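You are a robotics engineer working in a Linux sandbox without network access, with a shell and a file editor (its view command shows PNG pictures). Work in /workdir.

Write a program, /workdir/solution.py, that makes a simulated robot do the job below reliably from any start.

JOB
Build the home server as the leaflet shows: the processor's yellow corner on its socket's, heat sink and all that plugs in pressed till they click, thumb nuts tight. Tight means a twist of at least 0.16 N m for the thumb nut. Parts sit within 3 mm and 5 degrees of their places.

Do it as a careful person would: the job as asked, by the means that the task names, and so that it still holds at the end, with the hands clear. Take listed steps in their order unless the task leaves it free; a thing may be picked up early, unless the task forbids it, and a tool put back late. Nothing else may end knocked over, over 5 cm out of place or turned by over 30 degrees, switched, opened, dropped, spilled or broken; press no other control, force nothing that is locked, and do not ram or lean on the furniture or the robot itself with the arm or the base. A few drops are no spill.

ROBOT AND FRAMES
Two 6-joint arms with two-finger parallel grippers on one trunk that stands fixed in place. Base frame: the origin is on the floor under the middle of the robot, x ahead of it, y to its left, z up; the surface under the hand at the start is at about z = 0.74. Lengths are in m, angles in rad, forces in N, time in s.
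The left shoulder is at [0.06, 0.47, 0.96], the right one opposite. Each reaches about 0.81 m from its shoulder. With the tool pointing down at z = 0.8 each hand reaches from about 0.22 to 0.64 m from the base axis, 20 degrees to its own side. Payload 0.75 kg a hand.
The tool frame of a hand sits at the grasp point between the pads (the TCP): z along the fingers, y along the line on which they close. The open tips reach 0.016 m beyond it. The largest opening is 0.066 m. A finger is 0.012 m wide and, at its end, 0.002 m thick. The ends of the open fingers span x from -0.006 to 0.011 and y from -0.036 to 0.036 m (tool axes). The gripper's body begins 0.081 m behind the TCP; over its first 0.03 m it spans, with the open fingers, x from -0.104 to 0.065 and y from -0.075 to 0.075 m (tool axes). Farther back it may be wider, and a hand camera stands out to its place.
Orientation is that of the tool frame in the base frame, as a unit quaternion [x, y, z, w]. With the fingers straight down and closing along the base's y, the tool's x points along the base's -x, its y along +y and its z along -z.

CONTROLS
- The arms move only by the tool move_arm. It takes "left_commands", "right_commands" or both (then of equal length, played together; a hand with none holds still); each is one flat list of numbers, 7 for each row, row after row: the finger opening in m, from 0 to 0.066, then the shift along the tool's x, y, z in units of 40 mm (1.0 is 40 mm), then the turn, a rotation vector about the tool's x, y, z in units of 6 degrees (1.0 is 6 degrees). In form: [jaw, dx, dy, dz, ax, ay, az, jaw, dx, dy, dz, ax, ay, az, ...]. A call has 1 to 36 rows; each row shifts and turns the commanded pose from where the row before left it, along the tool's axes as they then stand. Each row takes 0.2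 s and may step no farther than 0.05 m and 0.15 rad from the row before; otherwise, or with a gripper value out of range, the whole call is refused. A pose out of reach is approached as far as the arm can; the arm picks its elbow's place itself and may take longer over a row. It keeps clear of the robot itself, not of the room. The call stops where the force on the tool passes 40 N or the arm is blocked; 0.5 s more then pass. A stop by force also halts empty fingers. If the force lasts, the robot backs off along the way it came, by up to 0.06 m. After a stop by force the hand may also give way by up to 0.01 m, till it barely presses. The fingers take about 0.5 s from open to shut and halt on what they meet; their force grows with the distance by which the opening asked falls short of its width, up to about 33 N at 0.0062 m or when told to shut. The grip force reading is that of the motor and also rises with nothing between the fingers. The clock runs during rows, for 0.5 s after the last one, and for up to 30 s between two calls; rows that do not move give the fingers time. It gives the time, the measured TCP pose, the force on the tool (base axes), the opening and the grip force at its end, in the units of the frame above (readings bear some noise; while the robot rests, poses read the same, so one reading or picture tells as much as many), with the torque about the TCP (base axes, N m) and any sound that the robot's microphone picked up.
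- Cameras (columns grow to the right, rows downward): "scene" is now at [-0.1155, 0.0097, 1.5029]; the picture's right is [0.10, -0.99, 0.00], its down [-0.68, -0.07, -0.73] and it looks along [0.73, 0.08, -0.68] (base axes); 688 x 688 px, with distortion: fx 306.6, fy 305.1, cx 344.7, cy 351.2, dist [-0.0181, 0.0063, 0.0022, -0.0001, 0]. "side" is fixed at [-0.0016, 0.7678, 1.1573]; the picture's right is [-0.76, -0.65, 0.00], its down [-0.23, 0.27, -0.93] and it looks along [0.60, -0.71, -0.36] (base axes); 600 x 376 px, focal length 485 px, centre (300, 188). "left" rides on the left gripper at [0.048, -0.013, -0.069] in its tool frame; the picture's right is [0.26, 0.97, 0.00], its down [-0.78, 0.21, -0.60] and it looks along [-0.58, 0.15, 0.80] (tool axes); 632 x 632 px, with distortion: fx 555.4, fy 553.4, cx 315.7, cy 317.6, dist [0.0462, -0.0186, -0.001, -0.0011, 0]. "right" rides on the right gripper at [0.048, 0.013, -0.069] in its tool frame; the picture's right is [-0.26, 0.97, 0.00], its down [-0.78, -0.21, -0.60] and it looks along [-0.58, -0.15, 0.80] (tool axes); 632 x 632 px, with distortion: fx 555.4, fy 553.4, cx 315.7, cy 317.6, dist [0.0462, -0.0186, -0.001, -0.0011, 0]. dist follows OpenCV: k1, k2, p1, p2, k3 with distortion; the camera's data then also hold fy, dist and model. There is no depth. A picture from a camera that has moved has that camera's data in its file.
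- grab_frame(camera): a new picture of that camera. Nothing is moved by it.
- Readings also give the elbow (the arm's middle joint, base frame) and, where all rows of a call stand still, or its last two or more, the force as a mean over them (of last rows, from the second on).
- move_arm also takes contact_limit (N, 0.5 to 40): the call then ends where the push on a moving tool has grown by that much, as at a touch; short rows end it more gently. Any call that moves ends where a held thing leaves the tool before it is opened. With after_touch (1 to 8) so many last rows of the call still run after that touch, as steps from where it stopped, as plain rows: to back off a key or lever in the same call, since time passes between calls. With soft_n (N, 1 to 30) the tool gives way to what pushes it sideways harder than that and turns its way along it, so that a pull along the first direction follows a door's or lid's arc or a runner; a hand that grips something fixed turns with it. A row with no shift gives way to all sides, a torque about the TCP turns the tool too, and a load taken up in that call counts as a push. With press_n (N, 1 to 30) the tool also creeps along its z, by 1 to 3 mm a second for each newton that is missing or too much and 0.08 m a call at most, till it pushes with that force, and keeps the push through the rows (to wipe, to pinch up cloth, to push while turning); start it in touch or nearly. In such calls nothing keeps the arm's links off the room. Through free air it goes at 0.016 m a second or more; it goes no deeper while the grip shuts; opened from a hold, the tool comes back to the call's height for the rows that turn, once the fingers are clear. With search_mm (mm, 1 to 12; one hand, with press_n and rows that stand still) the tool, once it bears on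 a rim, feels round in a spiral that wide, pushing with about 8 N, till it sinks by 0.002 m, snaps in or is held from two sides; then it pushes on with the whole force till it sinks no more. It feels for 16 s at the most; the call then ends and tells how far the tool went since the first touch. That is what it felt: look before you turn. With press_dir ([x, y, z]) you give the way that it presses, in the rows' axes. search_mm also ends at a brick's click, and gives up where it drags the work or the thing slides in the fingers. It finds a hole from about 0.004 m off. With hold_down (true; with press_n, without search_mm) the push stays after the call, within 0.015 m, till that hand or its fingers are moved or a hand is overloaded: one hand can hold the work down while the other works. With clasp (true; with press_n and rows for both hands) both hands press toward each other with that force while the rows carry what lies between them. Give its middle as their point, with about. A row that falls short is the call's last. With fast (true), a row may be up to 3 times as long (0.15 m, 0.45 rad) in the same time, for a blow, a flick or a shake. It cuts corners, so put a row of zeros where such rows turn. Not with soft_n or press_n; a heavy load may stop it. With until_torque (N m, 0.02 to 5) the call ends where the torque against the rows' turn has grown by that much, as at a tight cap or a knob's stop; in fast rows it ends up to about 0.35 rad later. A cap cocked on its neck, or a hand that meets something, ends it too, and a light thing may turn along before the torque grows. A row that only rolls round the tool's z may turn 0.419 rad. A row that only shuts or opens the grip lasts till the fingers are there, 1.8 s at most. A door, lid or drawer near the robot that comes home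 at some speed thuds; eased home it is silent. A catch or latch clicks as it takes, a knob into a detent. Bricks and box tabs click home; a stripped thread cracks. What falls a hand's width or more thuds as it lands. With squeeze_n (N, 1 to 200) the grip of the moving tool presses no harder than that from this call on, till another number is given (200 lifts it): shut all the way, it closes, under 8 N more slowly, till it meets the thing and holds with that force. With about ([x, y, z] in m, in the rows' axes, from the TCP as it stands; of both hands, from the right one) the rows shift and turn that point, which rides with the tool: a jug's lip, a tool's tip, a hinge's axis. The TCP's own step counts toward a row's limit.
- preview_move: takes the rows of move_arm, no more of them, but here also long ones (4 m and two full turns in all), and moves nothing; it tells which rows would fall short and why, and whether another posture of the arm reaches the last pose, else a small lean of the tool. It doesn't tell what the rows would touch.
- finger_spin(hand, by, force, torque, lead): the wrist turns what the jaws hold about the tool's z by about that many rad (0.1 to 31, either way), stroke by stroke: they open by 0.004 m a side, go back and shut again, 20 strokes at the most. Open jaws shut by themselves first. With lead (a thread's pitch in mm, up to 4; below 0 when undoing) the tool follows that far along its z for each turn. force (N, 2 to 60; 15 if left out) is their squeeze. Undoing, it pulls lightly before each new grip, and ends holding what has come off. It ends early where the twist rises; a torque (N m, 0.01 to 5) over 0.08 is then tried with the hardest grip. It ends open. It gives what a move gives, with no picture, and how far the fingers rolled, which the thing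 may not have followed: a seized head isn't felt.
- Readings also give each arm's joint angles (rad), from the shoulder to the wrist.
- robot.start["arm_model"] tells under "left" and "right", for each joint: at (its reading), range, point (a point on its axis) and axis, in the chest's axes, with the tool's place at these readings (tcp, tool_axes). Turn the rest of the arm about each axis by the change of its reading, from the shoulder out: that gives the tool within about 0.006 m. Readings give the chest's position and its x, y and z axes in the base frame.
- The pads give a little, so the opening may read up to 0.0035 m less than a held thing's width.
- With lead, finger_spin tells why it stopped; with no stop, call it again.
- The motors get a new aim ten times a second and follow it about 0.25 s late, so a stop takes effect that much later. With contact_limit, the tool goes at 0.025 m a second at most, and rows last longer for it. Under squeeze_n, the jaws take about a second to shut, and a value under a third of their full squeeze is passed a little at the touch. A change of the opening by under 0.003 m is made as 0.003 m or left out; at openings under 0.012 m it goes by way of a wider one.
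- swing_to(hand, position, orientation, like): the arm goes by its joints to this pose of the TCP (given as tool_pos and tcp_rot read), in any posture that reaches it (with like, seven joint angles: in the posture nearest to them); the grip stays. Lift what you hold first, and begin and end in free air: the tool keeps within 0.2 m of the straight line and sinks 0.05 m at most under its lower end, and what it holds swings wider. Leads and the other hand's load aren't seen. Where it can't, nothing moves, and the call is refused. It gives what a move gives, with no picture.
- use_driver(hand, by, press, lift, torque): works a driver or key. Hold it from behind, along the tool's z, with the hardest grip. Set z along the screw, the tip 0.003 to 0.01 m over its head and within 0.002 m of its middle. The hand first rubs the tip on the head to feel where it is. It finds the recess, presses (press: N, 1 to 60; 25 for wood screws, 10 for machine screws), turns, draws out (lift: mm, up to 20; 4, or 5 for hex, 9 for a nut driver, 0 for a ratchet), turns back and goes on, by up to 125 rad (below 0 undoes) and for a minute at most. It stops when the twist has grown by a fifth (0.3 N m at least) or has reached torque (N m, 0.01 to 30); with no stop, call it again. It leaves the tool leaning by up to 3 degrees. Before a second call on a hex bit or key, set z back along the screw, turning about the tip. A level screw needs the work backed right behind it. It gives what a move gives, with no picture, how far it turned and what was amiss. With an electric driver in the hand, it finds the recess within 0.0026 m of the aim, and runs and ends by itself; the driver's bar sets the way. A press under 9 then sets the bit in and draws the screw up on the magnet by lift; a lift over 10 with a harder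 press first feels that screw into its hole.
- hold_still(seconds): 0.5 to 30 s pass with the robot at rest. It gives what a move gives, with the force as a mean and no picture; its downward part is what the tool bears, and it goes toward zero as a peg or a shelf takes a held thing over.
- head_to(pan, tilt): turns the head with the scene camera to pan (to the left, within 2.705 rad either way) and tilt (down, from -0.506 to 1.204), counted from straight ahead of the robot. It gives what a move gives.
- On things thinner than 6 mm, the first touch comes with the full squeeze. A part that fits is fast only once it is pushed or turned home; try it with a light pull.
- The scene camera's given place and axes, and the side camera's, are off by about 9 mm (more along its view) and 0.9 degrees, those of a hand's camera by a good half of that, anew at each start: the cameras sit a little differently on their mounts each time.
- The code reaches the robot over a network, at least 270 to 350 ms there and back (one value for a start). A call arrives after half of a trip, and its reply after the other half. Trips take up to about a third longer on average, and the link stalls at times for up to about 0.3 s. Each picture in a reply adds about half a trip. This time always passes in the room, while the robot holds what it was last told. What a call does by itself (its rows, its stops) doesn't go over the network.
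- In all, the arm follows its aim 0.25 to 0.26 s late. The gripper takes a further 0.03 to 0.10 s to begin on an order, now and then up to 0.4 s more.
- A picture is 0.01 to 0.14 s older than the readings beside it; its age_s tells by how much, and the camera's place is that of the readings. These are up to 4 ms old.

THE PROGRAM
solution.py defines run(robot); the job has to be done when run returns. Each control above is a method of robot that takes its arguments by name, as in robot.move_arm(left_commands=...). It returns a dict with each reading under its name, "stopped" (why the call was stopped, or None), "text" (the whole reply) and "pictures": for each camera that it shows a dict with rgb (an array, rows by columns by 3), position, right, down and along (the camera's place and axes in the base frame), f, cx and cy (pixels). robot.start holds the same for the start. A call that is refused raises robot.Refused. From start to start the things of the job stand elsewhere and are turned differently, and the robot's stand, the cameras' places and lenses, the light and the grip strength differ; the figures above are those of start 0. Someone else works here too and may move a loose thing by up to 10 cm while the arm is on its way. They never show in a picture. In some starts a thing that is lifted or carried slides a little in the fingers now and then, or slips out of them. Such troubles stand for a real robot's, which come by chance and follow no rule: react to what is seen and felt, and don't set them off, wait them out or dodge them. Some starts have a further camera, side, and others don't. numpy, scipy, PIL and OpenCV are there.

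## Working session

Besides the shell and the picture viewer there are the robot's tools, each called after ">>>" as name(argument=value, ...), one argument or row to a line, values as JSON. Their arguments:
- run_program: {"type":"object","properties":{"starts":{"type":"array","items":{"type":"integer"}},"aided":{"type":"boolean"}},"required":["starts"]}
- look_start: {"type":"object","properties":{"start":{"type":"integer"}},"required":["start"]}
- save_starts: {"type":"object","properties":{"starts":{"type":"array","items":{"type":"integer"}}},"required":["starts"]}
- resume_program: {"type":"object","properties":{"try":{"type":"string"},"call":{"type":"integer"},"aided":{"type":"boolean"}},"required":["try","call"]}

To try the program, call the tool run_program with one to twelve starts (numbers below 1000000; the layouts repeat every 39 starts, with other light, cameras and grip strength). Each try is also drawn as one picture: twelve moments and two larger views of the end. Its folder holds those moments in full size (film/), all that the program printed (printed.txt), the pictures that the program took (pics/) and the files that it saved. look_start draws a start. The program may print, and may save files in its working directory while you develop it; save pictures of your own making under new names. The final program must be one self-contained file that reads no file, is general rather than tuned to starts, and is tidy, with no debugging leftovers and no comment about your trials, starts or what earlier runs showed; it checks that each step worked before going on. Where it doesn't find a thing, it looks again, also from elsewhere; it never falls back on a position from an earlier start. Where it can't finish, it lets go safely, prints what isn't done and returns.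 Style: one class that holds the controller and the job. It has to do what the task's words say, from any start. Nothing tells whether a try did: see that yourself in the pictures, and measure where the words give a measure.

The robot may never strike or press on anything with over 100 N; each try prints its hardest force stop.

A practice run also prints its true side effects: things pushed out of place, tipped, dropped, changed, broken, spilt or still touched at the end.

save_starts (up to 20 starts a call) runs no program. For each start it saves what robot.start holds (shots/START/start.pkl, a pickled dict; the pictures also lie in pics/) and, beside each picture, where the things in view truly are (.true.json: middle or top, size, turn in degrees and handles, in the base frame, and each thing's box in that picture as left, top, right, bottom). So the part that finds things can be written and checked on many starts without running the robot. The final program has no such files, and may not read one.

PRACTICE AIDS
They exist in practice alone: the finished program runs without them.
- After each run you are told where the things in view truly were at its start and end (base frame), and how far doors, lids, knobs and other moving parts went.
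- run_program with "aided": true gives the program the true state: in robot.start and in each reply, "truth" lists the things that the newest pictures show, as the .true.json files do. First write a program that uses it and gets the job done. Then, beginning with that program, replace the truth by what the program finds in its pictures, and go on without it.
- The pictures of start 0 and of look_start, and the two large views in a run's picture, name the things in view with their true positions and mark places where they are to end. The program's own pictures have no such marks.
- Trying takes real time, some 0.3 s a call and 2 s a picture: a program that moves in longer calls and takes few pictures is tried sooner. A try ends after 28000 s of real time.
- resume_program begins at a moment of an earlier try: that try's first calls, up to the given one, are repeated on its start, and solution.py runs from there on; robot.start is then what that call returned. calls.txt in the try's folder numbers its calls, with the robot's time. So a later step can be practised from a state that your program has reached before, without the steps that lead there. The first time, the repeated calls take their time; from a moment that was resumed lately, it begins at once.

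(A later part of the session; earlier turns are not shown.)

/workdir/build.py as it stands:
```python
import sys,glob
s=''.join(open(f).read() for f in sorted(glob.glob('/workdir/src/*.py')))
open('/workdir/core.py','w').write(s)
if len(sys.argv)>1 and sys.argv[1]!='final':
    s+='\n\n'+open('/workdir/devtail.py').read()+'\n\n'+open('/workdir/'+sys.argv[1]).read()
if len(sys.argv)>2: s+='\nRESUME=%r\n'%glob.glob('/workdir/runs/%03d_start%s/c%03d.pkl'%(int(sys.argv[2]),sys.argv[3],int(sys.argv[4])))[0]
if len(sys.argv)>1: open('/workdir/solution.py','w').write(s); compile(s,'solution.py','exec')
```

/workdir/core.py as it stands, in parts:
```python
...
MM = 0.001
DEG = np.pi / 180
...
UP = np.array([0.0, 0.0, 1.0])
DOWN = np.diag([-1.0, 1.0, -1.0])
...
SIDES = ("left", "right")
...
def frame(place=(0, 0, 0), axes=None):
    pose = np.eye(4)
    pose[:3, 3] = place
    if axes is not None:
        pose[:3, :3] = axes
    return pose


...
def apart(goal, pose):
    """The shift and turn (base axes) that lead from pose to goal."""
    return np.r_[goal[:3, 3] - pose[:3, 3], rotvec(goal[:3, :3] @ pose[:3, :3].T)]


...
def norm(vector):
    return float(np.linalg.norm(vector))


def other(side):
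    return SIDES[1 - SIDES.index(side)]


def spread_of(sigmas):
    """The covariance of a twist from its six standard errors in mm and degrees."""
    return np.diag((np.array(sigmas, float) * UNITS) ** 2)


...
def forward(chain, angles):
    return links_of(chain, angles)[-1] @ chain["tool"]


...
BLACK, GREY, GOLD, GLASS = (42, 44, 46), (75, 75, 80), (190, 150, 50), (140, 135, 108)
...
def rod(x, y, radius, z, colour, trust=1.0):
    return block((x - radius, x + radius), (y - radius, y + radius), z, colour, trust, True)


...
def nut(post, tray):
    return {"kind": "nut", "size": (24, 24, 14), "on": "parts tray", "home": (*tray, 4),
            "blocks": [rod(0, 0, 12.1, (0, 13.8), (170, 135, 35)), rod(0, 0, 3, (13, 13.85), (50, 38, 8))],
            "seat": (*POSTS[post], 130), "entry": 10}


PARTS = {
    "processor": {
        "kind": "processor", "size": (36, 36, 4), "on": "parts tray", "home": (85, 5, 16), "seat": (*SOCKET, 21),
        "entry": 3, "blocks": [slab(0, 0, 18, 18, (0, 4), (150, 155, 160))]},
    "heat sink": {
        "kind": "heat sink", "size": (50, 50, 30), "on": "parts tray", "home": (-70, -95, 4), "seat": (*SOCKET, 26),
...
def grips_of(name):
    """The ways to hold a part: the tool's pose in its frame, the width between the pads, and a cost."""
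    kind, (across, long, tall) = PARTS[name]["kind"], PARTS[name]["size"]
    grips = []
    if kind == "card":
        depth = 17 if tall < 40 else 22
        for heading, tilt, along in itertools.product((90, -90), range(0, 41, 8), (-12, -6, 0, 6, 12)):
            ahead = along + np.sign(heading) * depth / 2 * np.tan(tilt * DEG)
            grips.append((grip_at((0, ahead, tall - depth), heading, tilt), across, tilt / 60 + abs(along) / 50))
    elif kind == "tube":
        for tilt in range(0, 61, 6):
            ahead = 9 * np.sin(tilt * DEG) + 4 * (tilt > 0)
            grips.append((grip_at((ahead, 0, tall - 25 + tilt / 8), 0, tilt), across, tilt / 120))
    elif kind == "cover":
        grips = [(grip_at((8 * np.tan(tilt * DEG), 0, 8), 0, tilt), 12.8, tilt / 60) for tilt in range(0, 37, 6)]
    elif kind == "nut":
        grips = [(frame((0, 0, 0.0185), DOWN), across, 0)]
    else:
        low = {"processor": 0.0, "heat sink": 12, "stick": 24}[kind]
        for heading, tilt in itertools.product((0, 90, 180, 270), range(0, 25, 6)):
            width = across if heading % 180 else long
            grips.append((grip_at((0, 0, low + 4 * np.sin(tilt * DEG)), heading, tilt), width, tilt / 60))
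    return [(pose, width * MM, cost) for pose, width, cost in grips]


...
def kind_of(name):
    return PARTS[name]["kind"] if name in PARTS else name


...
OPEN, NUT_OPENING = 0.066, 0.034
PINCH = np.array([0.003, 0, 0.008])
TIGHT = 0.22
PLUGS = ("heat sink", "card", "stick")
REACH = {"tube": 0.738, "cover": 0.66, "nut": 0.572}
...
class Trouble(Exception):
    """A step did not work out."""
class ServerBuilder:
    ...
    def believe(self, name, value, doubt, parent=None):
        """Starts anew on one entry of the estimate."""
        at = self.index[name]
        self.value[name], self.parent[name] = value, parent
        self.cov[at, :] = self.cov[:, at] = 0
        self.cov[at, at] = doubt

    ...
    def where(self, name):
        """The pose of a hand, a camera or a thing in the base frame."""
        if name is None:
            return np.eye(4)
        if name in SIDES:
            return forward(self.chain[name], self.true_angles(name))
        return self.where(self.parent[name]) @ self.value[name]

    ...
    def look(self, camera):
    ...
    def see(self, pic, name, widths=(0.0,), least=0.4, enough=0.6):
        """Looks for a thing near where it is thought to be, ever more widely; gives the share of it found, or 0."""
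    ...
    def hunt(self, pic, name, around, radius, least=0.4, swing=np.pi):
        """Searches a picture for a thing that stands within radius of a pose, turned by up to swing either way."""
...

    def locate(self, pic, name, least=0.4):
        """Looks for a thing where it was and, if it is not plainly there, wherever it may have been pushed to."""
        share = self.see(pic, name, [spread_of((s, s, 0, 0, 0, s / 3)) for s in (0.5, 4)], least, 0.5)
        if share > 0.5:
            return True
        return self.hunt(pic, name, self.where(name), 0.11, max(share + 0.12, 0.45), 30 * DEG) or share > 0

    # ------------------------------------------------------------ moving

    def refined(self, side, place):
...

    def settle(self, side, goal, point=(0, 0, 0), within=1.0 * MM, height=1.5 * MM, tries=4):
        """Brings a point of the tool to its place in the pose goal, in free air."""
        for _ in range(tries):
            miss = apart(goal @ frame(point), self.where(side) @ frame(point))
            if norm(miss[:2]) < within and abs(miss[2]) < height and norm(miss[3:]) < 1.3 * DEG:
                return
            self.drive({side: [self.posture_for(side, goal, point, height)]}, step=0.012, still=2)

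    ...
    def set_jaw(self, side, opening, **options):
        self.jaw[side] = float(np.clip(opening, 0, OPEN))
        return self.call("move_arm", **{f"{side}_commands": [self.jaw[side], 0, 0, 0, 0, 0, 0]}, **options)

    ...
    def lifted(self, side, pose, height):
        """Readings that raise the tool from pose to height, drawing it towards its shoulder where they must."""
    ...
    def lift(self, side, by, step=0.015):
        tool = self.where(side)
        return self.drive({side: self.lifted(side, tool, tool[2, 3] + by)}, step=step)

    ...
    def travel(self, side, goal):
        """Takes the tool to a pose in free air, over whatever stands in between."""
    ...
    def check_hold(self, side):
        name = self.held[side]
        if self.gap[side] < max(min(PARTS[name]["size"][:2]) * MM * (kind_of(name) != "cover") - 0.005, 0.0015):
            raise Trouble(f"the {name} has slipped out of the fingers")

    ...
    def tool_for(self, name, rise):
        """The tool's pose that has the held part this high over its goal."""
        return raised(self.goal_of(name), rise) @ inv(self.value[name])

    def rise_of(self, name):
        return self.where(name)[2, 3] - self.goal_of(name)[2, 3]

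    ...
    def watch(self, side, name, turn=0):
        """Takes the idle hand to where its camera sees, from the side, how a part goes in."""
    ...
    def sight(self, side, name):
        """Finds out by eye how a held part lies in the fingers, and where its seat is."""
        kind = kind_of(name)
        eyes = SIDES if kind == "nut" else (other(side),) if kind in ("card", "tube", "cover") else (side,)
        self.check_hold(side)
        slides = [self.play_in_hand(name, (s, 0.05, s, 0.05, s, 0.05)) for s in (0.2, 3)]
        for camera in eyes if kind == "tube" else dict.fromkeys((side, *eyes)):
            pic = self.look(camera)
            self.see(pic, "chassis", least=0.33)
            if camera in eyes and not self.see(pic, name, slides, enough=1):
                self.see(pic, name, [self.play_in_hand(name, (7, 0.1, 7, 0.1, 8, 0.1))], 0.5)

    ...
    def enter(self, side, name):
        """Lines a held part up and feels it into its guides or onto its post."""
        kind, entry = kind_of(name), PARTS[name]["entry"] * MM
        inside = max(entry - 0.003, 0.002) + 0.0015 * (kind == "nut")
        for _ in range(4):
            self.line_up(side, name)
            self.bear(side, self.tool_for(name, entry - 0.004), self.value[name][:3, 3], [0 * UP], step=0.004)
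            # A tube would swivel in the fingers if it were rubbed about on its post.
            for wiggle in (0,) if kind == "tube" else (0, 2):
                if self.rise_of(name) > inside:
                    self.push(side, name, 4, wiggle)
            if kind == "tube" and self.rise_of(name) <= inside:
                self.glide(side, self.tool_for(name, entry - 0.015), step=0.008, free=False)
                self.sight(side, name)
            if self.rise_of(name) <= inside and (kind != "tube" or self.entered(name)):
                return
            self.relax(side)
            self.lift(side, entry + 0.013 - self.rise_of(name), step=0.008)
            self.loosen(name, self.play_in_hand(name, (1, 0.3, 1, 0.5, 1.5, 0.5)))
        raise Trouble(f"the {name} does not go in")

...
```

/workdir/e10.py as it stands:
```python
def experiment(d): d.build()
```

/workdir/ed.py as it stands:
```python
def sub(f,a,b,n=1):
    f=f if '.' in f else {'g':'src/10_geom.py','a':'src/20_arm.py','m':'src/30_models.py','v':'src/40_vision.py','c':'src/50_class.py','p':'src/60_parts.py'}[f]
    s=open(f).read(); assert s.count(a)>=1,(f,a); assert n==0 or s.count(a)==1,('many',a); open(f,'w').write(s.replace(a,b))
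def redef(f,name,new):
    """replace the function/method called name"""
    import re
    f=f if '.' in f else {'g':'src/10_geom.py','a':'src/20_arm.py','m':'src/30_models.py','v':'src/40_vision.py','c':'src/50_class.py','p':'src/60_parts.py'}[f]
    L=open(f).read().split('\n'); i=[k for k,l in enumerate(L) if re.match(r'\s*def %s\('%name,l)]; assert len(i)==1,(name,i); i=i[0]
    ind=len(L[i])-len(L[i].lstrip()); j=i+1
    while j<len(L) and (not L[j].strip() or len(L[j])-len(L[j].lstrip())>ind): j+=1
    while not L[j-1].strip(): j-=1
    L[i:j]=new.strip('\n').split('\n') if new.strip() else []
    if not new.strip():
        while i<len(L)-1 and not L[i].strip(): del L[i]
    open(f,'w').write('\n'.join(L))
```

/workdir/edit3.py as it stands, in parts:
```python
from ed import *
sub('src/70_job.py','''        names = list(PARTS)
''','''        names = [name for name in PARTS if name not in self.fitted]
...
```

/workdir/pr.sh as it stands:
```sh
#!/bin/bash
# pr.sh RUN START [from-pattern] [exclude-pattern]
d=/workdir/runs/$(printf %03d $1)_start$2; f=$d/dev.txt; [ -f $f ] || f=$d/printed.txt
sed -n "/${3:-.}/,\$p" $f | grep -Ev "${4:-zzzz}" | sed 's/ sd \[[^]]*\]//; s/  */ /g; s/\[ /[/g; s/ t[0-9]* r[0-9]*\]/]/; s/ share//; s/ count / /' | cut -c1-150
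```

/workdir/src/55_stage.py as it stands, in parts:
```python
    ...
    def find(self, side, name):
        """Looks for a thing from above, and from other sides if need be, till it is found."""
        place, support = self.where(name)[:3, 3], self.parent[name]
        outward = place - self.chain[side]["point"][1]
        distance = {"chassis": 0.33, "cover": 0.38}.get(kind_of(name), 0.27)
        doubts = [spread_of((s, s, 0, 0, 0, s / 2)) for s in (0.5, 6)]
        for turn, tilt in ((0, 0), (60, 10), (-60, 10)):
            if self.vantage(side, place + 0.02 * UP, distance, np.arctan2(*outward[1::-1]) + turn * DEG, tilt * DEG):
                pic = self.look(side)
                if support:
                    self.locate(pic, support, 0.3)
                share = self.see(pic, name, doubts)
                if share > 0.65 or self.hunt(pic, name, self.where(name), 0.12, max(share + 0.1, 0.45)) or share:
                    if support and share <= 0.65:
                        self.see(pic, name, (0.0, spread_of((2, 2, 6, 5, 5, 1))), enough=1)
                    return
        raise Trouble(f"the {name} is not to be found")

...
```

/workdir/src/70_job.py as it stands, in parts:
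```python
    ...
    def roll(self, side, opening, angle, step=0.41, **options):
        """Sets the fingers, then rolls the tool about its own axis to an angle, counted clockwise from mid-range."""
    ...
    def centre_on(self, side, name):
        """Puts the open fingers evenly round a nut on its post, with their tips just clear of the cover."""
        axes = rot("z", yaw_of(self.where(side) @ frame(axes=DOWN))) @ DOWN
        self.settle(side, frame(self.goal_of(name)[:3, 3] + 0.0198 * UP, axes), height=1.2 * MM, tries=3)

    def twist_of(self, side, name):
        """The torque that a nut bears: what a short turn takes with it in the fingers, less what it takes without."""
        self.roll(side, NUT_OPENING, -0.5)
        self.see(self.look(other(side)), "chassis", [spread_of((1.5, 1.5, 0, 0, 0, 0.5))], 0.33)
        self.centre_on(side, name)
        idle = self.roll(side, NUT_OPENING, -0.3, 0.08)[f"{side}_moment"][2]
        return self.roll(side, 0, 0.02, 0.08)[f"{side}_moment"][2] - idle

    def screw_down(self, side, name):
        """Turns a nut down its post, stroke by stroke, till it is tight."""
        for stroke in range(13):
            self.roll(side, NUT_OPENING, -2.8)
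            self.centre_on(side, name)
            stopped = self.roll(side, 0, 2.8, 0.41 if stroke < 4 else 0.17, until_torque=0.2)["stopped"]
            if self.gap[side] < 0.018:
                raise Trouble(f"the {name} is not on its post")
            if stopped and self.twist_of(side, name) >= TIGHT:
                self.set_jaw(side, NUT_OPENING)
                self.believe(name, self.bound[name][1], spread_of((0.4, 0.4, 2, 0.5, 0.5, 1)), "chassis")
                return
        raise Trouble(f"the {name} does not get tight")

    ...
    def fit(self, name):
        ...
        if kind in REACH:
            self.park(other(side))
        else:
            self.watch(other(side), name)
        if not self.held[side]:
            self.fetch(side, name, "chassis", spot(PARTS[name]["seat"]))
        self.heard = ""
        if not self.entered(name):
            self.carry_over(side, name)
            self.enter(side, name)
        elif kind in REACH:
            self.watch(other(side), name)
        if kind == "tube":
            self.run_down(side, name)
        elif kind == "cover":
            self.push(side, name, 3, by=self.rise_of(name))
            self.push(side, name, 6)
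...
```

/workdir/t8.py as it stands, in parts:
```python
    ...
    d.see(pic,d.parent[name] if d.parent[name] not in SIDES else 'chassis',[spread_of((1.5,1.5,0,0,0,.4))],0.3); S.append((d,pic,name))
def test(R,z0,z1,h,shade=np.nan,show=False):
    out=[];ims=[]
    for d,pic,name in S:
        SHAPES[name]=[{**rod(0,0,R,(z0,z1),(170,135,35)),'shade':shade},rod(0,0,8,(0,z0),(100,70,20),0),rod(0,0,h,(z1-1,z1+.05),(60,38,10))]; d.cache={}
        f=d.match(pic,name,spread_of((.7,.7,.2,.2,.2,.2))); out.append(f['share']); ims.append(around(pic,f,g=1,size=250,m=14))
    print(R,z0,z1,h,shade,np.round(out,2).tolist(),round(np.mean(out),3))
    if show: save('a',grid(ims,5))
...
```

View /workdir/v/a.png

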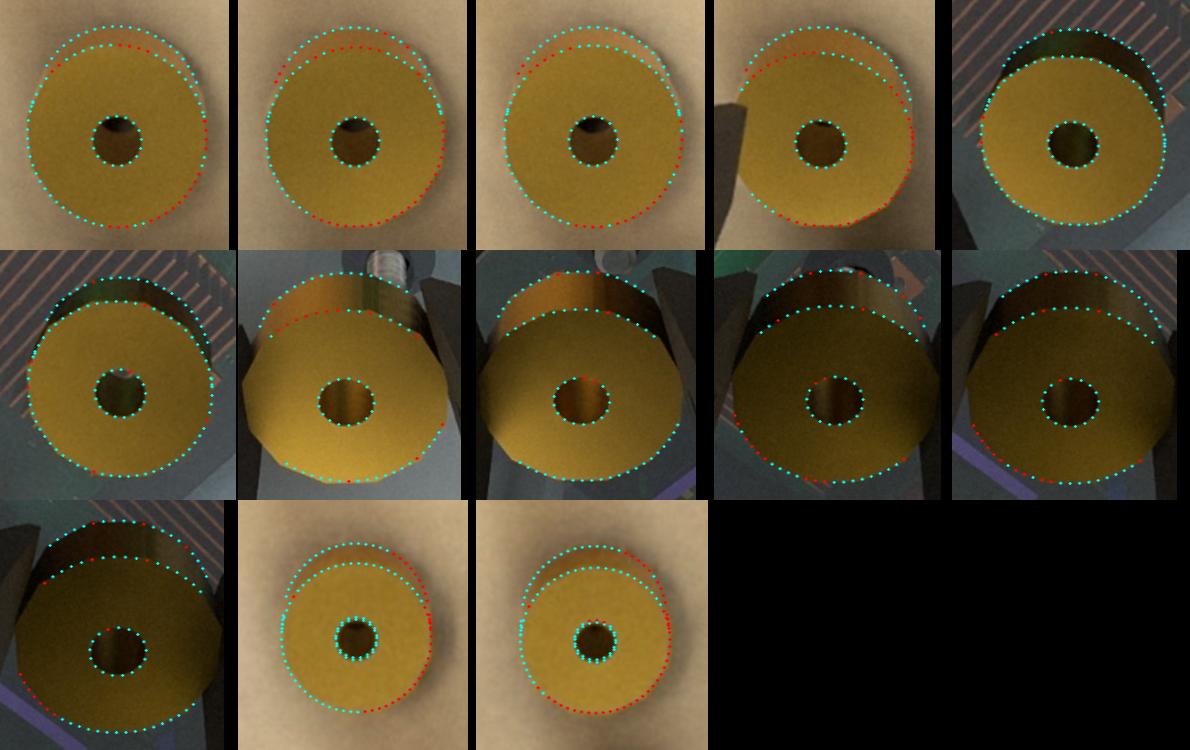

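```bash
cd /workdir && sed -i '/^for R in/,$d' t8.py && sed -i 's/def test(R,z0,z1,h,shade=np.nan,show=False)/def test(R,z0,z1,h,col,shade=np.nan,show=False)/; s/(170,135,35))/col)/' t8.py && cat >> t8.py <<'E'
for col in ((170,135,35),(190,150,35),(205,160,35),(220,170,35)): test(12.25,4.2,14,3.3,col)
E
python3 t8.py && python3 - <<'E'
from ed import *
J='src/70_job.py'; S='src/55_stage.py'
sub('m','''            "blocks": [rod(0, 0, 12.1, (0, 13.8), (170, 135, 35)), rod(0, 0, 3, (13, 13.85), (50, 38, 8))],''',
'''            "blocks": [{**rod(0, 0, 12.25, (4.2, 14), (205, 160, 35)), "shade": np.nan},
                       rod(0, 0, 8, (0, 4.2), GOLD, 0), rod(0, 0, 3.3, (13, 14.05), (60, 38, 10))],''')
sub(S,"if support and share <= 0.65:",'if name == "clear cover" and share <= 0.65:')
redef('c','locate','''
    def locate(self, pic, name, least=0.4):
        """Looks for a thing where it was and, if it is not plainly there, wherever it may have been pushed to."""
        plain = 0.38 if name == "chassis" and "clear cover" in self.fitted else 0.5
        share = self.see(pic, name, [spread_of((s, s, 0, 0, 0, s / 3)) for s in (0.5, 4)], least, plain)
        if share > plain:
            return True
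        return self.hunt(pic, name, self.where(name), 0.11, max(share + 0.12, plain - 0.05), 30 * DEG) or share > 0
''')
sub('c','height=1.5 * MM, tries=4):','height=1.5 * MM, lean=1.3 * DEG):')
sub('c','for _ in range(tries):','for _ in range(4):')
sub('c','norm(miss[3:]) < 1.3 * DEG','norm(miss[3:]) < lean')
sub(J,"height=1.2 * MM, tries=3)","within=1.5 * MM, lean=3 * DEG)")
sub(J,"+ 0.0198 * UP","+ 0.0205 * UP")
sub('m',"frame((0, 0, 0.0185), DOWN)","frame((0, 0, 0.019), DOWN)")
sub('p','''eyes = SIDES if kind == "nut" else (other(side),) if kind in ("card", "tube", "cover") else (side,)''','''eye = other(side) if kind in ("card", "tube", "cover") else side''')
sub('p','''for camera in eyes if kind == "tube" else dict.fromkeys((side, *eyes)):''','''for camera in (eye,) if kind == "tube" else dict.fromkeys((side, eye)):''')
sub('p','if camera in eyes and not','if camera == eye and not')
redef('p','carry_over','''
    def hover(self, name):
        """The tool's pose from which a held part is lined up; a nut must not hide its post."""
        return self.tool_for(name, PARTS[name]["entry"] * MM + (0.03 if kind_of(name) == "nut" else 0.014))

    def carry_over(self, side, name):
        """Brings a held part to just over its seat, with the other hand watching."""
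        if kind_of(name) in REACH:
            self.travel(side, self.hover(name))
            self.watch(other(side), name, 75 * (kind_of(name) == "tube"))
        else:
            over = self.lifted(side, self.hover(name), self.tool_for(name, 0.145)[2, 3])[-1]
            self.travel(side, forward(self.chain[side], over + self.value[f"{side} joints"]))
        self.check_hold(side)
        if not self.locate(self.look(other(side)), "chassis", 0.3):
            raise Trouble("the chassis is not where it was")
        if norm(apart(self.hover(name), self.where(side))[:3]) > 0.02:
            self.travel(side, self.hover(name))
''')
sub('p',"self.lift(side, entry + 0.013 - self.rise_of(name), step=0.008)","self.lift(side, apart(self.hover(name), self.where(side))[2], step=0.008)")
redef(J,'screw_down','''
    def tighten(self, side, name):
        """Gives a nut that has stopped a few short, hard turns; tells whether it is tight."""
        for _ in range(3):
            torque = self.twist_of(side, name)
            if not TIGHT / 2 < torque < 1.4 * TIGHT:
                break
        return torque >= TIGHT

    def screw_down(self, side, name):
        """Turns a nut down its post, stroke by stroke, till it is tight."""
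        for stroke in range(13):
            self.roll(side, NUT_OPENING, -2.8)
            self.centre_on(side, name)
            stopped = self.roll(side, 0, 2.8, 0.41 if stroke < 4 else 0.17, until_torque=0.2)["stopped"]
            if self.gap[side] < 0.018:
                raise Trouble(f"the {name} is not on its post")
            if stopped and self.tighten(side, name):
                self.set_jaw(side, NUT_OPENING)
                self.believe(name, self.bound[name][1], spread_of((0.4, 0.4, 2, 0.5, 0.5, 1)), "chassis")
                return
        raise Trouble(f"the {name} does not get tight")
''')
sub('c','TIGHT = 0.22','TIGHT = 0.21')
E
python3 build.py e10.py 28 21 575
```

```text
12.25 4.2 14 3.3 nan [0.65, 0.57, 0.67, 0.45, 0.95, 0.89, 0.76, 0.93, 0.67, 0.67, 0.7, 0.64, 0.57] 0.702
12.25 4.2 14 3.3 nan [0.68, 0.57, 0.73, 0.45, 0.96, 0.87, 0.78, 0.94, 0.68, 0.66, 0.68, 0.65, 0.58] 0.71
12.25 4.2 14 3.3 nan [0.72, 0.58, 0.76, 0.48, 0.96, 0.88, 0.78, 0.94, 0.67, 0.66, 0.68, 0.65, 0.58] 0.719
12.25 4.2 14 3.3 nan [0.69, 0.55, 0.72, 0.5, 0.96, 0.87, 0.81, 0.94, 0.67, 0.66, 0.68, 0.64, 0.59] 0.714
```

>>> resume_program(
  try="028_start21",
  call=575,
  aided=true,
)

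```text
start 21: the program ran to its end; ended at 2759 s after 660 calls; force stops 0; side effects: none; picture: runs/031_start21/film.png
truly, at the start (base frame, m): server chassis middle [0.542, 0.078, 0.81], turned -93.0 degrees; processor middle [0.55, 0.28, 0.758], turned -84.0 degrees; spacer tube middle [0.651, -0.114, 0.803], turned -92.0 degrees; spacer tube middle [0.649, -0.174, 0.803], turned -92.0 degrees; spacer tube middle [0.646, -0.234, 0.803], turned -92.0 degrees; spacer tube middle [0.644, -0.294, 0.803], turned -92.0 degrees; clear cover middle [0.5, -0.198, 0.771], turned -92.0 degrees; heat sink middle [0.434, 0.424, 0.759], turned -84.0 degrees; memory module middle [0.53, 0.459, 0.762], turned -84.0 degrees; memory module middle [0.535, 0.42, 0.762], turned -84.0 degrees; boot stick middle [0.644, 0.291, 0.765], turned -84.0 degrees; network card middle [0.539, 0.38, 0.775], turned -84.0 degrees; controller card middle [0.543, 0.34, 0.777], turned -84.0 degrees; red drive middle [0.634, 0.39, 0.797], turned -84.0 degrees; yellow drive middle [0.625, 0.47, 0.797], turned -84.0 degrees; blue drive middle [0.638, 0.35, 0.797], turned -84.0 degrees
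truly, at the end (base frame, m): server chassis middle [0.448, 0.073, 0.81], turned -86.0 degrees; spacer tube middle [0.524, 0.181, 0.807], turned -14.0 degrees; spacer tube middle [0.536, -0.023, 0.807], turned -105.0 degrees; spacer tube middle [0.36, 0.17, 0.807], turned -43.0 degrees; spacer tube middle [0.373, -0.034, 0.807], turned -13.0 degrees; clear cover middle [0.448, 0.074, 0.879], turned -87.0 degrees; heat sink middle [0.405, 0.123, 0.781], turned -86.0 degrees; memory module middle [0.408, 0.063, 0.775], turned -86.0 degrees; memory module middle [0.41, 0.036, 0.775], turned -86.0 degrees; boot stick middle [0.484, 0.152, 0.777], turned -86.0 degrees; network card middle [0.412, 0.007, 0.787], turned -86.0 degrees; controller card middle [0.493, 0.004, 0.789], turned -86.0 degrees; red drive middle [0.486, 0.121, 0.81], turned -86.0 degrees; yellow drive middle [0.488, 0.093, 0.81], turned -87.0 degrees; blue drive middle [0.49, 0.065, 0.81], turned -86.0 degrees; silver drive middle [0.491, 0.037, 0.81], turned -86.0 degrees
   !call 818 move_arm stopped in row 31 (left hand): the held thing left the tool; the commanded pose is now the measured one
Trouble: the near left thumb nut is not on its post
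[818 t1812 r426] REGROUP near left thumb nut
   !call 846 move_arm stopped in row 7 (left hand): the held thing left the tool; the commanded pose is now the measured one
Trouble: the near left thumb nut is not on its post
[846 t1882 r473] REGROUP near left thumb nut
   !call 877 move_arm stopped in row 7 (left hand): the held thing left the tool; the commanded pose is now the measured one
Trouble: the near left thumb nut is not on its post
[877 t1953 r519] REGROUP near left thumb nut
   !call 904 move_arm stopped in row 5 (left hand): the held thing left the tool; the commanded pose is now the measured one
Trouble: the near left thumb nut is not on its post
[904 t2020 r560] REGROUP near left thumb nut
   !call 980 move_arm stopped in row 1 (left hand): the arm was blocked; the commanded pose is now the measured one
Trouble: the far left thumb nut is not on its post
[1138 t2572 r1032] REGROUP far left thumb nut
The server is built.
[1235 t2759 r1179] end
```

```bash
cd /workdir && ./pr.sh 31 21 . 'parts tray|settle|haul|jaw 34|TRAVEL|GRIP|POS' | grep -Ev 'pic .* chassis' | cut -c1-110 | head -150
```

```text
[575] edge 0.344
[575] left joints [-0.3 0.3 -0.3 1. 1.5 -3.4] eye [46.8 -13.1 -71.3]
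[575] right joints [-0.3 -0.2 0.2 1.1 0.5 1.5] eye [51.3 17.2 -77.4]
[575] MARK install far right thumb nut
[578] pic 131 left far right thumb nut 0.76 71 move [-0.0 0.0 -0.1 -0.0 -0.0 -0.0]
[589] pic 132 left far right thumb nut 0.69 46 move [0.0 -0.4 -0.3 -0.2 -0.0 0.4]
[591] bear [-0. -0. -2.] F [1.4 -4.3 7.1] [1.3 -1.1 1.0 -0.2 -0.2 -0.2] gap 23.7
[597] pic 133 right far right thumb nut 0.84 79 move [0.6 -0.1 0.6 -0.0 0.0 0.0]
[606] pic 135 right far right thumb nut 0.87 54 move [0.5 -0.2 0.5 -0.4 -0.3 0.1]
[606] pic 135 right far right thumb nut 0.87 55 move [0.5 -0.1 0.6 -0.2 -0.0 -1.6]
[609] pic 136 right far right thumb nut 0.87 54 move [0.0 -0.0 0.0 -0.0 0.0 -0.0]
[609] pic 136 right far right thumb nut 0.87 54 move [0.0 -0.0 0.1 0.0 0.3 0.0]
[612] bear [0. 0. 0.] F [13.8 9.8 1.1] [-2.6 0.2 11.6 -1.2 1.2 0.0] gap 22.7
[613] bear [-0. -0. -4.] F [-5.8 -5.5 9.7] [-0.5 0.9 9.8 0.1 0.6 -0.0] gap 22.7
[614] bear [2. 0. -4.] F [-1. -1.1 12.6] [-1.1 0.7 9.7 -0.0 0.6 0.0] gap 22.7
[617] pic 137 right far right thumb nut 0.85 53 move [-0.0 0.0 0.2 -0.1 -0.8 0.8]
[617] pic 137 right far right thumb nut 0.83 52 move [0.0 -0.0 0.2 -0.1 -0.9 -0.1]
[622] pic 138 right far right thumb nut 0.84 52 move [0.0 -0.0 0.1 -0.0 0.0 -0.0]
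[622] pic 138 right far right thumb nut 0.84 52 move [0.0 -0.0 0.1 -0.1 0.1 -0.0]
[624] bear [0. 0. 0.] F [16.7 12.4 -0.1] [-1.4 -0.5 8.9 -0.2 0.9 -0.0] gap 22.7
[625] bear [-0. -0. -4.] F [-9.8 -7.2 7.4] [-1.1 -0.7 5.7 -0.2 0.8 -0.0] gap 22.7
[626] bear [1.5 0. -3. ] F [6. 4.9 14.1] [-1.2 -0.5 5.6 -0.1 0.7 -0.0] gap 22.7
[628] MARK screw far right thumb nut
[632] roll jaw 0 to 2.80 q6 2.786 Mz 0.12 gap 23.7 
[638] roll jaw 0 to 2.80 q6 2.780 Mz 0.09 gap 23.7 
[641] roll jaw 0 to 2.80 q6 2.780 Mz 0.14 gap 23.0 
[644] roll jaw 0 to 2.80 q6 2.782 Mz 0.09 gap 22.7 
[650] roll jaw 0 to 2.80 q6 2.787 Mz 0.13 gap 23.0 
[653] roll jaw 0 to 2.80 q6 2.784 Mz 0.12 gap 23.0 
 !call 658 move_arm stopped in row 29 (right hand): the torque grew by the amount asked; the commanded pose is
[658] roll jaw 0 to 2.80 q6 1.789 Mz -0.31 gap 23.0 stop
[663] roll jaw 0 to 0.02 q6 -0.014 Mz 0.40 gap 23.0 
[663] TWIST 0.29 far right thumb nut
[671] roll jaw 0 to 0.02 q6 -0.017 Mz 0.47 gap 23.0 
[671] TWIST 0.36 far right thumb nut
[674] pic 141 left far right thumb nut 0.62 63 move [0.1 0.0 -0.7 -0.2 0.1 0.4]
[674] SITS far right thumb nut True [0.1 0.0 -0.6 -0.2 0.1 0.4]
[674] MARK install near right thumb nut
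[677] pic 142 left near right thumb nut 0.57 54 move [-0.1 0.0 -0.0 -0.0 -0.0 -0.0]
[677] pic 142 left near right thumb nut 0.56 53 move [-0.1 0.0 -0.1 0.0 -0.2 2.1]
[687] pic 143 left near right thumb nut 0.68 46 move [0.2 0.1 0.2 0.3 0.1 -0.2]
[689] bear [-0. -0. -2.] F [-11. 14.6 4.7] [0.5 -1.4 -0.2 -0.3 0.0 0.1] gap 23.7
[695] pic 144 right near right thumb nut 0.93 88 move [0.7 -0.9 -0.1 0.2 -0.3 -2.2]
[705] pic 146 right near right thumb nut 0.89 57 move [-0.6 -0.3 0.3 -0.2 0.3 0.1]
[705] pic 146 right near right thumb nut 0.88 57 move [-0.8 -0.2 0.2 -0.2 0.7 -0.9]
[710] pic 147 right near right thumb nut 0.93 58 move [-0.1 -0.0 -0.0 0.0 0.1 0.0]
[710] pic 147 right near right thumb nut 0.94 59 move [-0.2 0.0 -0.2 0.0 0.4 0.0]
[715] bear [0. 0. 0.] F [-2.9 -2.8 4. ] [-1.3 1.0 10.2 -0.8 1.9 0.1] gap 23.0
[716] bear [-0. -0. -4.] F [-6.9 -8.4 -0.8] [-5.0 0.3 10.8 0.3 0.8 0.0] gap 23.0
[717] bear [2. 0. -4.] F [-0.8 -1.9 0.1] [-7.7 2.2 13.5 0.8 0.7 -0.2] gap 23.0
[720] pic 148 right near right thumb nut 0.90 57 move [-0.1 0.0 -0.1 -0.0 0.2 0.3]
[720] pic 148 right near right thumb nut 0.91 57 move [-0.2 0.1 -0.2 0.4 0.3 -0.8]
[725] pic 149 right near right thumb nut 0.90 57 move [-0.0 0.0 -0.0 0.0 0.0 0.0]
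[725] pic 149 right near right thumb nut 0.91 58 move [-0.0 0.0 -0.0 0.0 0.0 -0.0]
[730] bear [0. 0. 0.] F [-3.9 -4.4 0.6] [-0.0 -0.3 5.8 0.7 0.8 -0.1] gap 22.7
[731] bear [1.5 0. -3. ] F [-3. -2.6 12.4] [-0.2 -0.3 5.6 0.1 0.6 0.4] gap 22.7
[733] MARK screw near right thumb nut
[737] roll jaw 0 to 2.80 q6 2.770 Mz 0.13 gap 23.0 
[739] roll jaw 0 to 2.80 q6 2.772 Mz 0.15 gap 22.7 
[742] roll jaw 0 to 2.80 q6 2.766 Mz 0.10 gap 23.0 
[744] roll jaw 0 to 2.80 q6 2.772 Mz 0.19 gap 23.0 
[750] roll jaw 0 to 2.80 q6 2.768 Mz 0.17 gap 22.7 
[753] roll jaw 0 to 2.80 q6 2.772 Mz 0.18 gap 22.7 
 !call 755 move_arm stopped in row 29 (right hand): the torque grew by the amount asked; the commanded pose is
[755] roll jaw 0 to 2.80 q6 1.766 Mz -0.28 gap 23.0 stop
[760] roll jaw 0 to 0.02 q6 -0.033 Mz 0.43 gap 23.0 
[760] TWIST 0.33 near right thumb nut
[763] pic 151 left near right thumb nut 0.54 55 move [0.1 -0.1 -0.7 -0.0 0.2 -0.0]
[763] pic 151 left near right thumb nut 0.66 67 move [2.2 1.5 -2.4 -0.8 2.2 -1.3]
[763] SITS near right thumb nut False [2.2 1.5 -2.4 -0.8 2.2 -1.3]
[764] pic 152 right near right thumb nut 0.88 83 move [-2.1 -2.1 1.7 0.7 -1.3 -0.8]
[764] SITS near right thumb nut True [-0.0 -0.4 -0.7 -0.2 0.9 -2.1]
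[764] MARK install near left thumb nut
[767] pic 153 left near left thumb nut 0.76 71 move [-0.0 -0.1 -0.0 -0.0 0.0 -0.0]
[780] pic 155 left near left thumb nut 0.66 43 move [0.3 -0.1 0.5 -0.4 -0.3 0.1]
[780] pic 155 left near left thumb nut 0.66 43 move [0.2 -0.1 0.5 -0.1 -0.0 -0.3]
[782] pic 156 left near left thumb nut 0.68 44 move [0.0 0.0 -0.0 0.1 -0.1 0.0]
[782] pic 156 left near left thumb nut 0.70 46 move [0.2 0.0 0.0 0.3 -0.6 -0.7]
[787] bear [0. 0. 0.] F [2. -2.1 3.4] [0.3 -0.2 7.3 0.2 0.7 -0.1] gap 23.7
[788] bear [1.5 0. -3. ] F [5.4 -9.2 8.2] [0.0 -0.5 5.7 0.1 -0.4 0.1] gap 23.7
[790] MARK screw near left thumb nut
[794] roll jaw 0 to 2.80 q6 -2.786 Mz 0.09 gap 23.0 
[796] roll jaw 0 to 2.80 q6 -2.780 Mz 0.12 gap 22.7 
[799] roll jaw 0 to 2.80 q6 -2.782 Mz 0.11 gap 23.0 
[805] roll jaw 0 to 2.80 q6 -2.791 Mz 0.14 gap 23.0 
[809] roll jaw 0 to 2.80 q6 -2.784 Mz 0.14 gap 23.0 
[812] roll jaw 0 to 2.80 q6 -2.789 Mz 0.12 gap 23.0 
 !call 818 move_arm stopped in row 31 (left hand): the held thing left the tool; the commanded pose is now the
[818] roll jaw 0 to 2.80 q6 -2.211 Mz -0.09 gap 0.0 stop
Trouble: the near left thumb nut is not on its post
[818] REGROUP near left thumb nut
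[818] MARK regroup
[827] HUNT 158 chassis False 
[830] pic 159 left near left thumb nut 0.90 94 move [-0.1 -0.6 -4.9 0.4 0.3 0.9]
[830] MARK install near left thumb nut
[832] pic 160 left near left thumb nut 0.75 70 move [0.2 0.6 -1.1 -0.0 -0.1 -0.0]
[841] bear [1.5 0. -3. ] F [-1.5 1.3 6.1] [0.1 0.7 0.3 0.3 -0.3 -0.1] gap 23.7
[843] MARK screw near left thumb nut
 !call 846 move_arm stopped in row 7 (left hand): the held thing left the tool; the commanded pose is now the 
[846] roll jaw 0 to 2.80 q6 0.770 Mz -0.14 gap 0.0 stop
Trouble: the near left thumb nut is not on its post
[846] REGROUP near left thumb nut
[846] MARK regroup
[855] HUNT 162 chassis False 
[858] pic 163 left near left thumb nut 0.90 94 move [-0.1 0.1 -0.8 0.4 0.6 0.7]
[858] MARK install near left thumb nut
[860] pic 164 left near left thumb nut 0.74 69 move [0.0 -0.1 0.3 -0.0 -0.1 0.0]
[869] bear [1.5 0. -3. ] F [-4.2 4. 6.9] [-0.3 0.2 -0.2 0.1 -0.2 0.7] gap 23.7
[871] MARK screw near left thumb nut
 !call 877 move_arm stopped in row 7 (left hand): the held thing left the tool; the commanded pose is now the 
[877] roll jaw 0 to 2.80 q6 0.525 Mz -0.11 gap 0.0 stop
Trouble: the near left thumb nut is not on its post
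[877] REGROUP near left thumb nut
[877] MARK regroup
[886] HUNT 166 chassis False 
[889] pic 167 left near left thumb nut 0.90 94 move [0.0 0.3 -1.0 0.5 -0.2 0.4]
[889] MARK install near left thumb nut
[891] pic 168 left near left thumb nut 0.72 67 move [0.1 0.0 0.2 -0.1 0.0 0.0]
[900] bear [1.5 0. -3. ] F [-5.2 8. 5.2] [0.3 0.4 -0.9 0.2 0.2 -0.0] gap 23.4
[902] MARK screw near left thumb nut
 !call 904 move_arm stopped in row 5 (left hand): the held thing left the tool; the commanded pose is now the 
[904] roll jaw 0 to 2.80 q6 1.564 Mz -0.15 gap 0.0 stop
Trouble: the near left thumb nut is not on its post
[904] REGROUP near left thumb nut
[904] MARK regroup
[913] HUNT 170 chassis False 
[916] pic 171 left near left thumb nut 0.90 93 move [-0.1 0.1 -0.7 0.9 0.4 0.8]
[916] MARK install near left thumb nut
[918] pic 172 left near left thumb nut 0.80 74 move [-0.1 0.4 0.1 -0.2 0.0 -0.0]
[928] bear [1.5 0. -3. ] F [2.5 -2.1 9.5] [-0.6 -0.2 -0.6 0.5 0.3 0.1] gap 23.0
[930] MARK screw near left thumb nut
 !call 936 move_arm stopped in row 4 (left hand): the torque grew by the amount asked; the commanded pose is n
[936] roll jaw 0 to 2.80 q6 1.965 Mz -0.24 gap 23.0 stop
[944] roll jaw 0 to 0.02 q6 0.059 Mz 0.33 gap 23.0 
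[944] TWIST 0.22 near left thumb nut
[949] roll jaw 0 to 0.02 q6 0.063 Mz 0.52 gap 23.0 
[949] TWIST 0.38 near left thumb nut
[952] pic 175 right near left thumb nut 0.72 73 move [-0.1 0.1 -0.1 -0.1 -0.1 -0.0]
[952] SITS near left thumb nut True [-0.0 0.1 -0.1 -0.1 -0.1 -0.0]
[952] MARK install far left thumb nut
[952] MARK shove chassis
[954] HOLD chassis 9 of 9 left [-104.0 82.0 55.9] tilt 55 right [103.9 -81.3 55.9] tilt 55 goal [444.0 80.0] -
 !call 980 move_arm stopped in row 1 (left hand): the arm was blocked; the commanded pose is now the measured 
[989] MARK shove chassis
[991] HOLD chassis 2 of 2 left [-102.2 82.1 62.2] tilt 40 right [103.9 -81.3 55.9] tilt 55 goal [444.0 80.0] -
[1022] MARK shove chassis
[1024] HOLD chassis 2 of 2 left [-102.2 82.1 62.2] tilt 40 right [103.9 -81.3 55.9] tilt 55 goal [444.0 80.0] 
[1053] MARK shove chassis
[1055] HOLD chassis 2 of 2 left [-102.2 82.1 62.2] tilt 40 right [103.9 -81.3 55.9] tilt 55 goal [444.0 80.0] 
[1087] pic 188 left far left thumb nut 0.42 27 move [-0.3 -0.0 -0.0 0.0 -0.0 -0.0]
```

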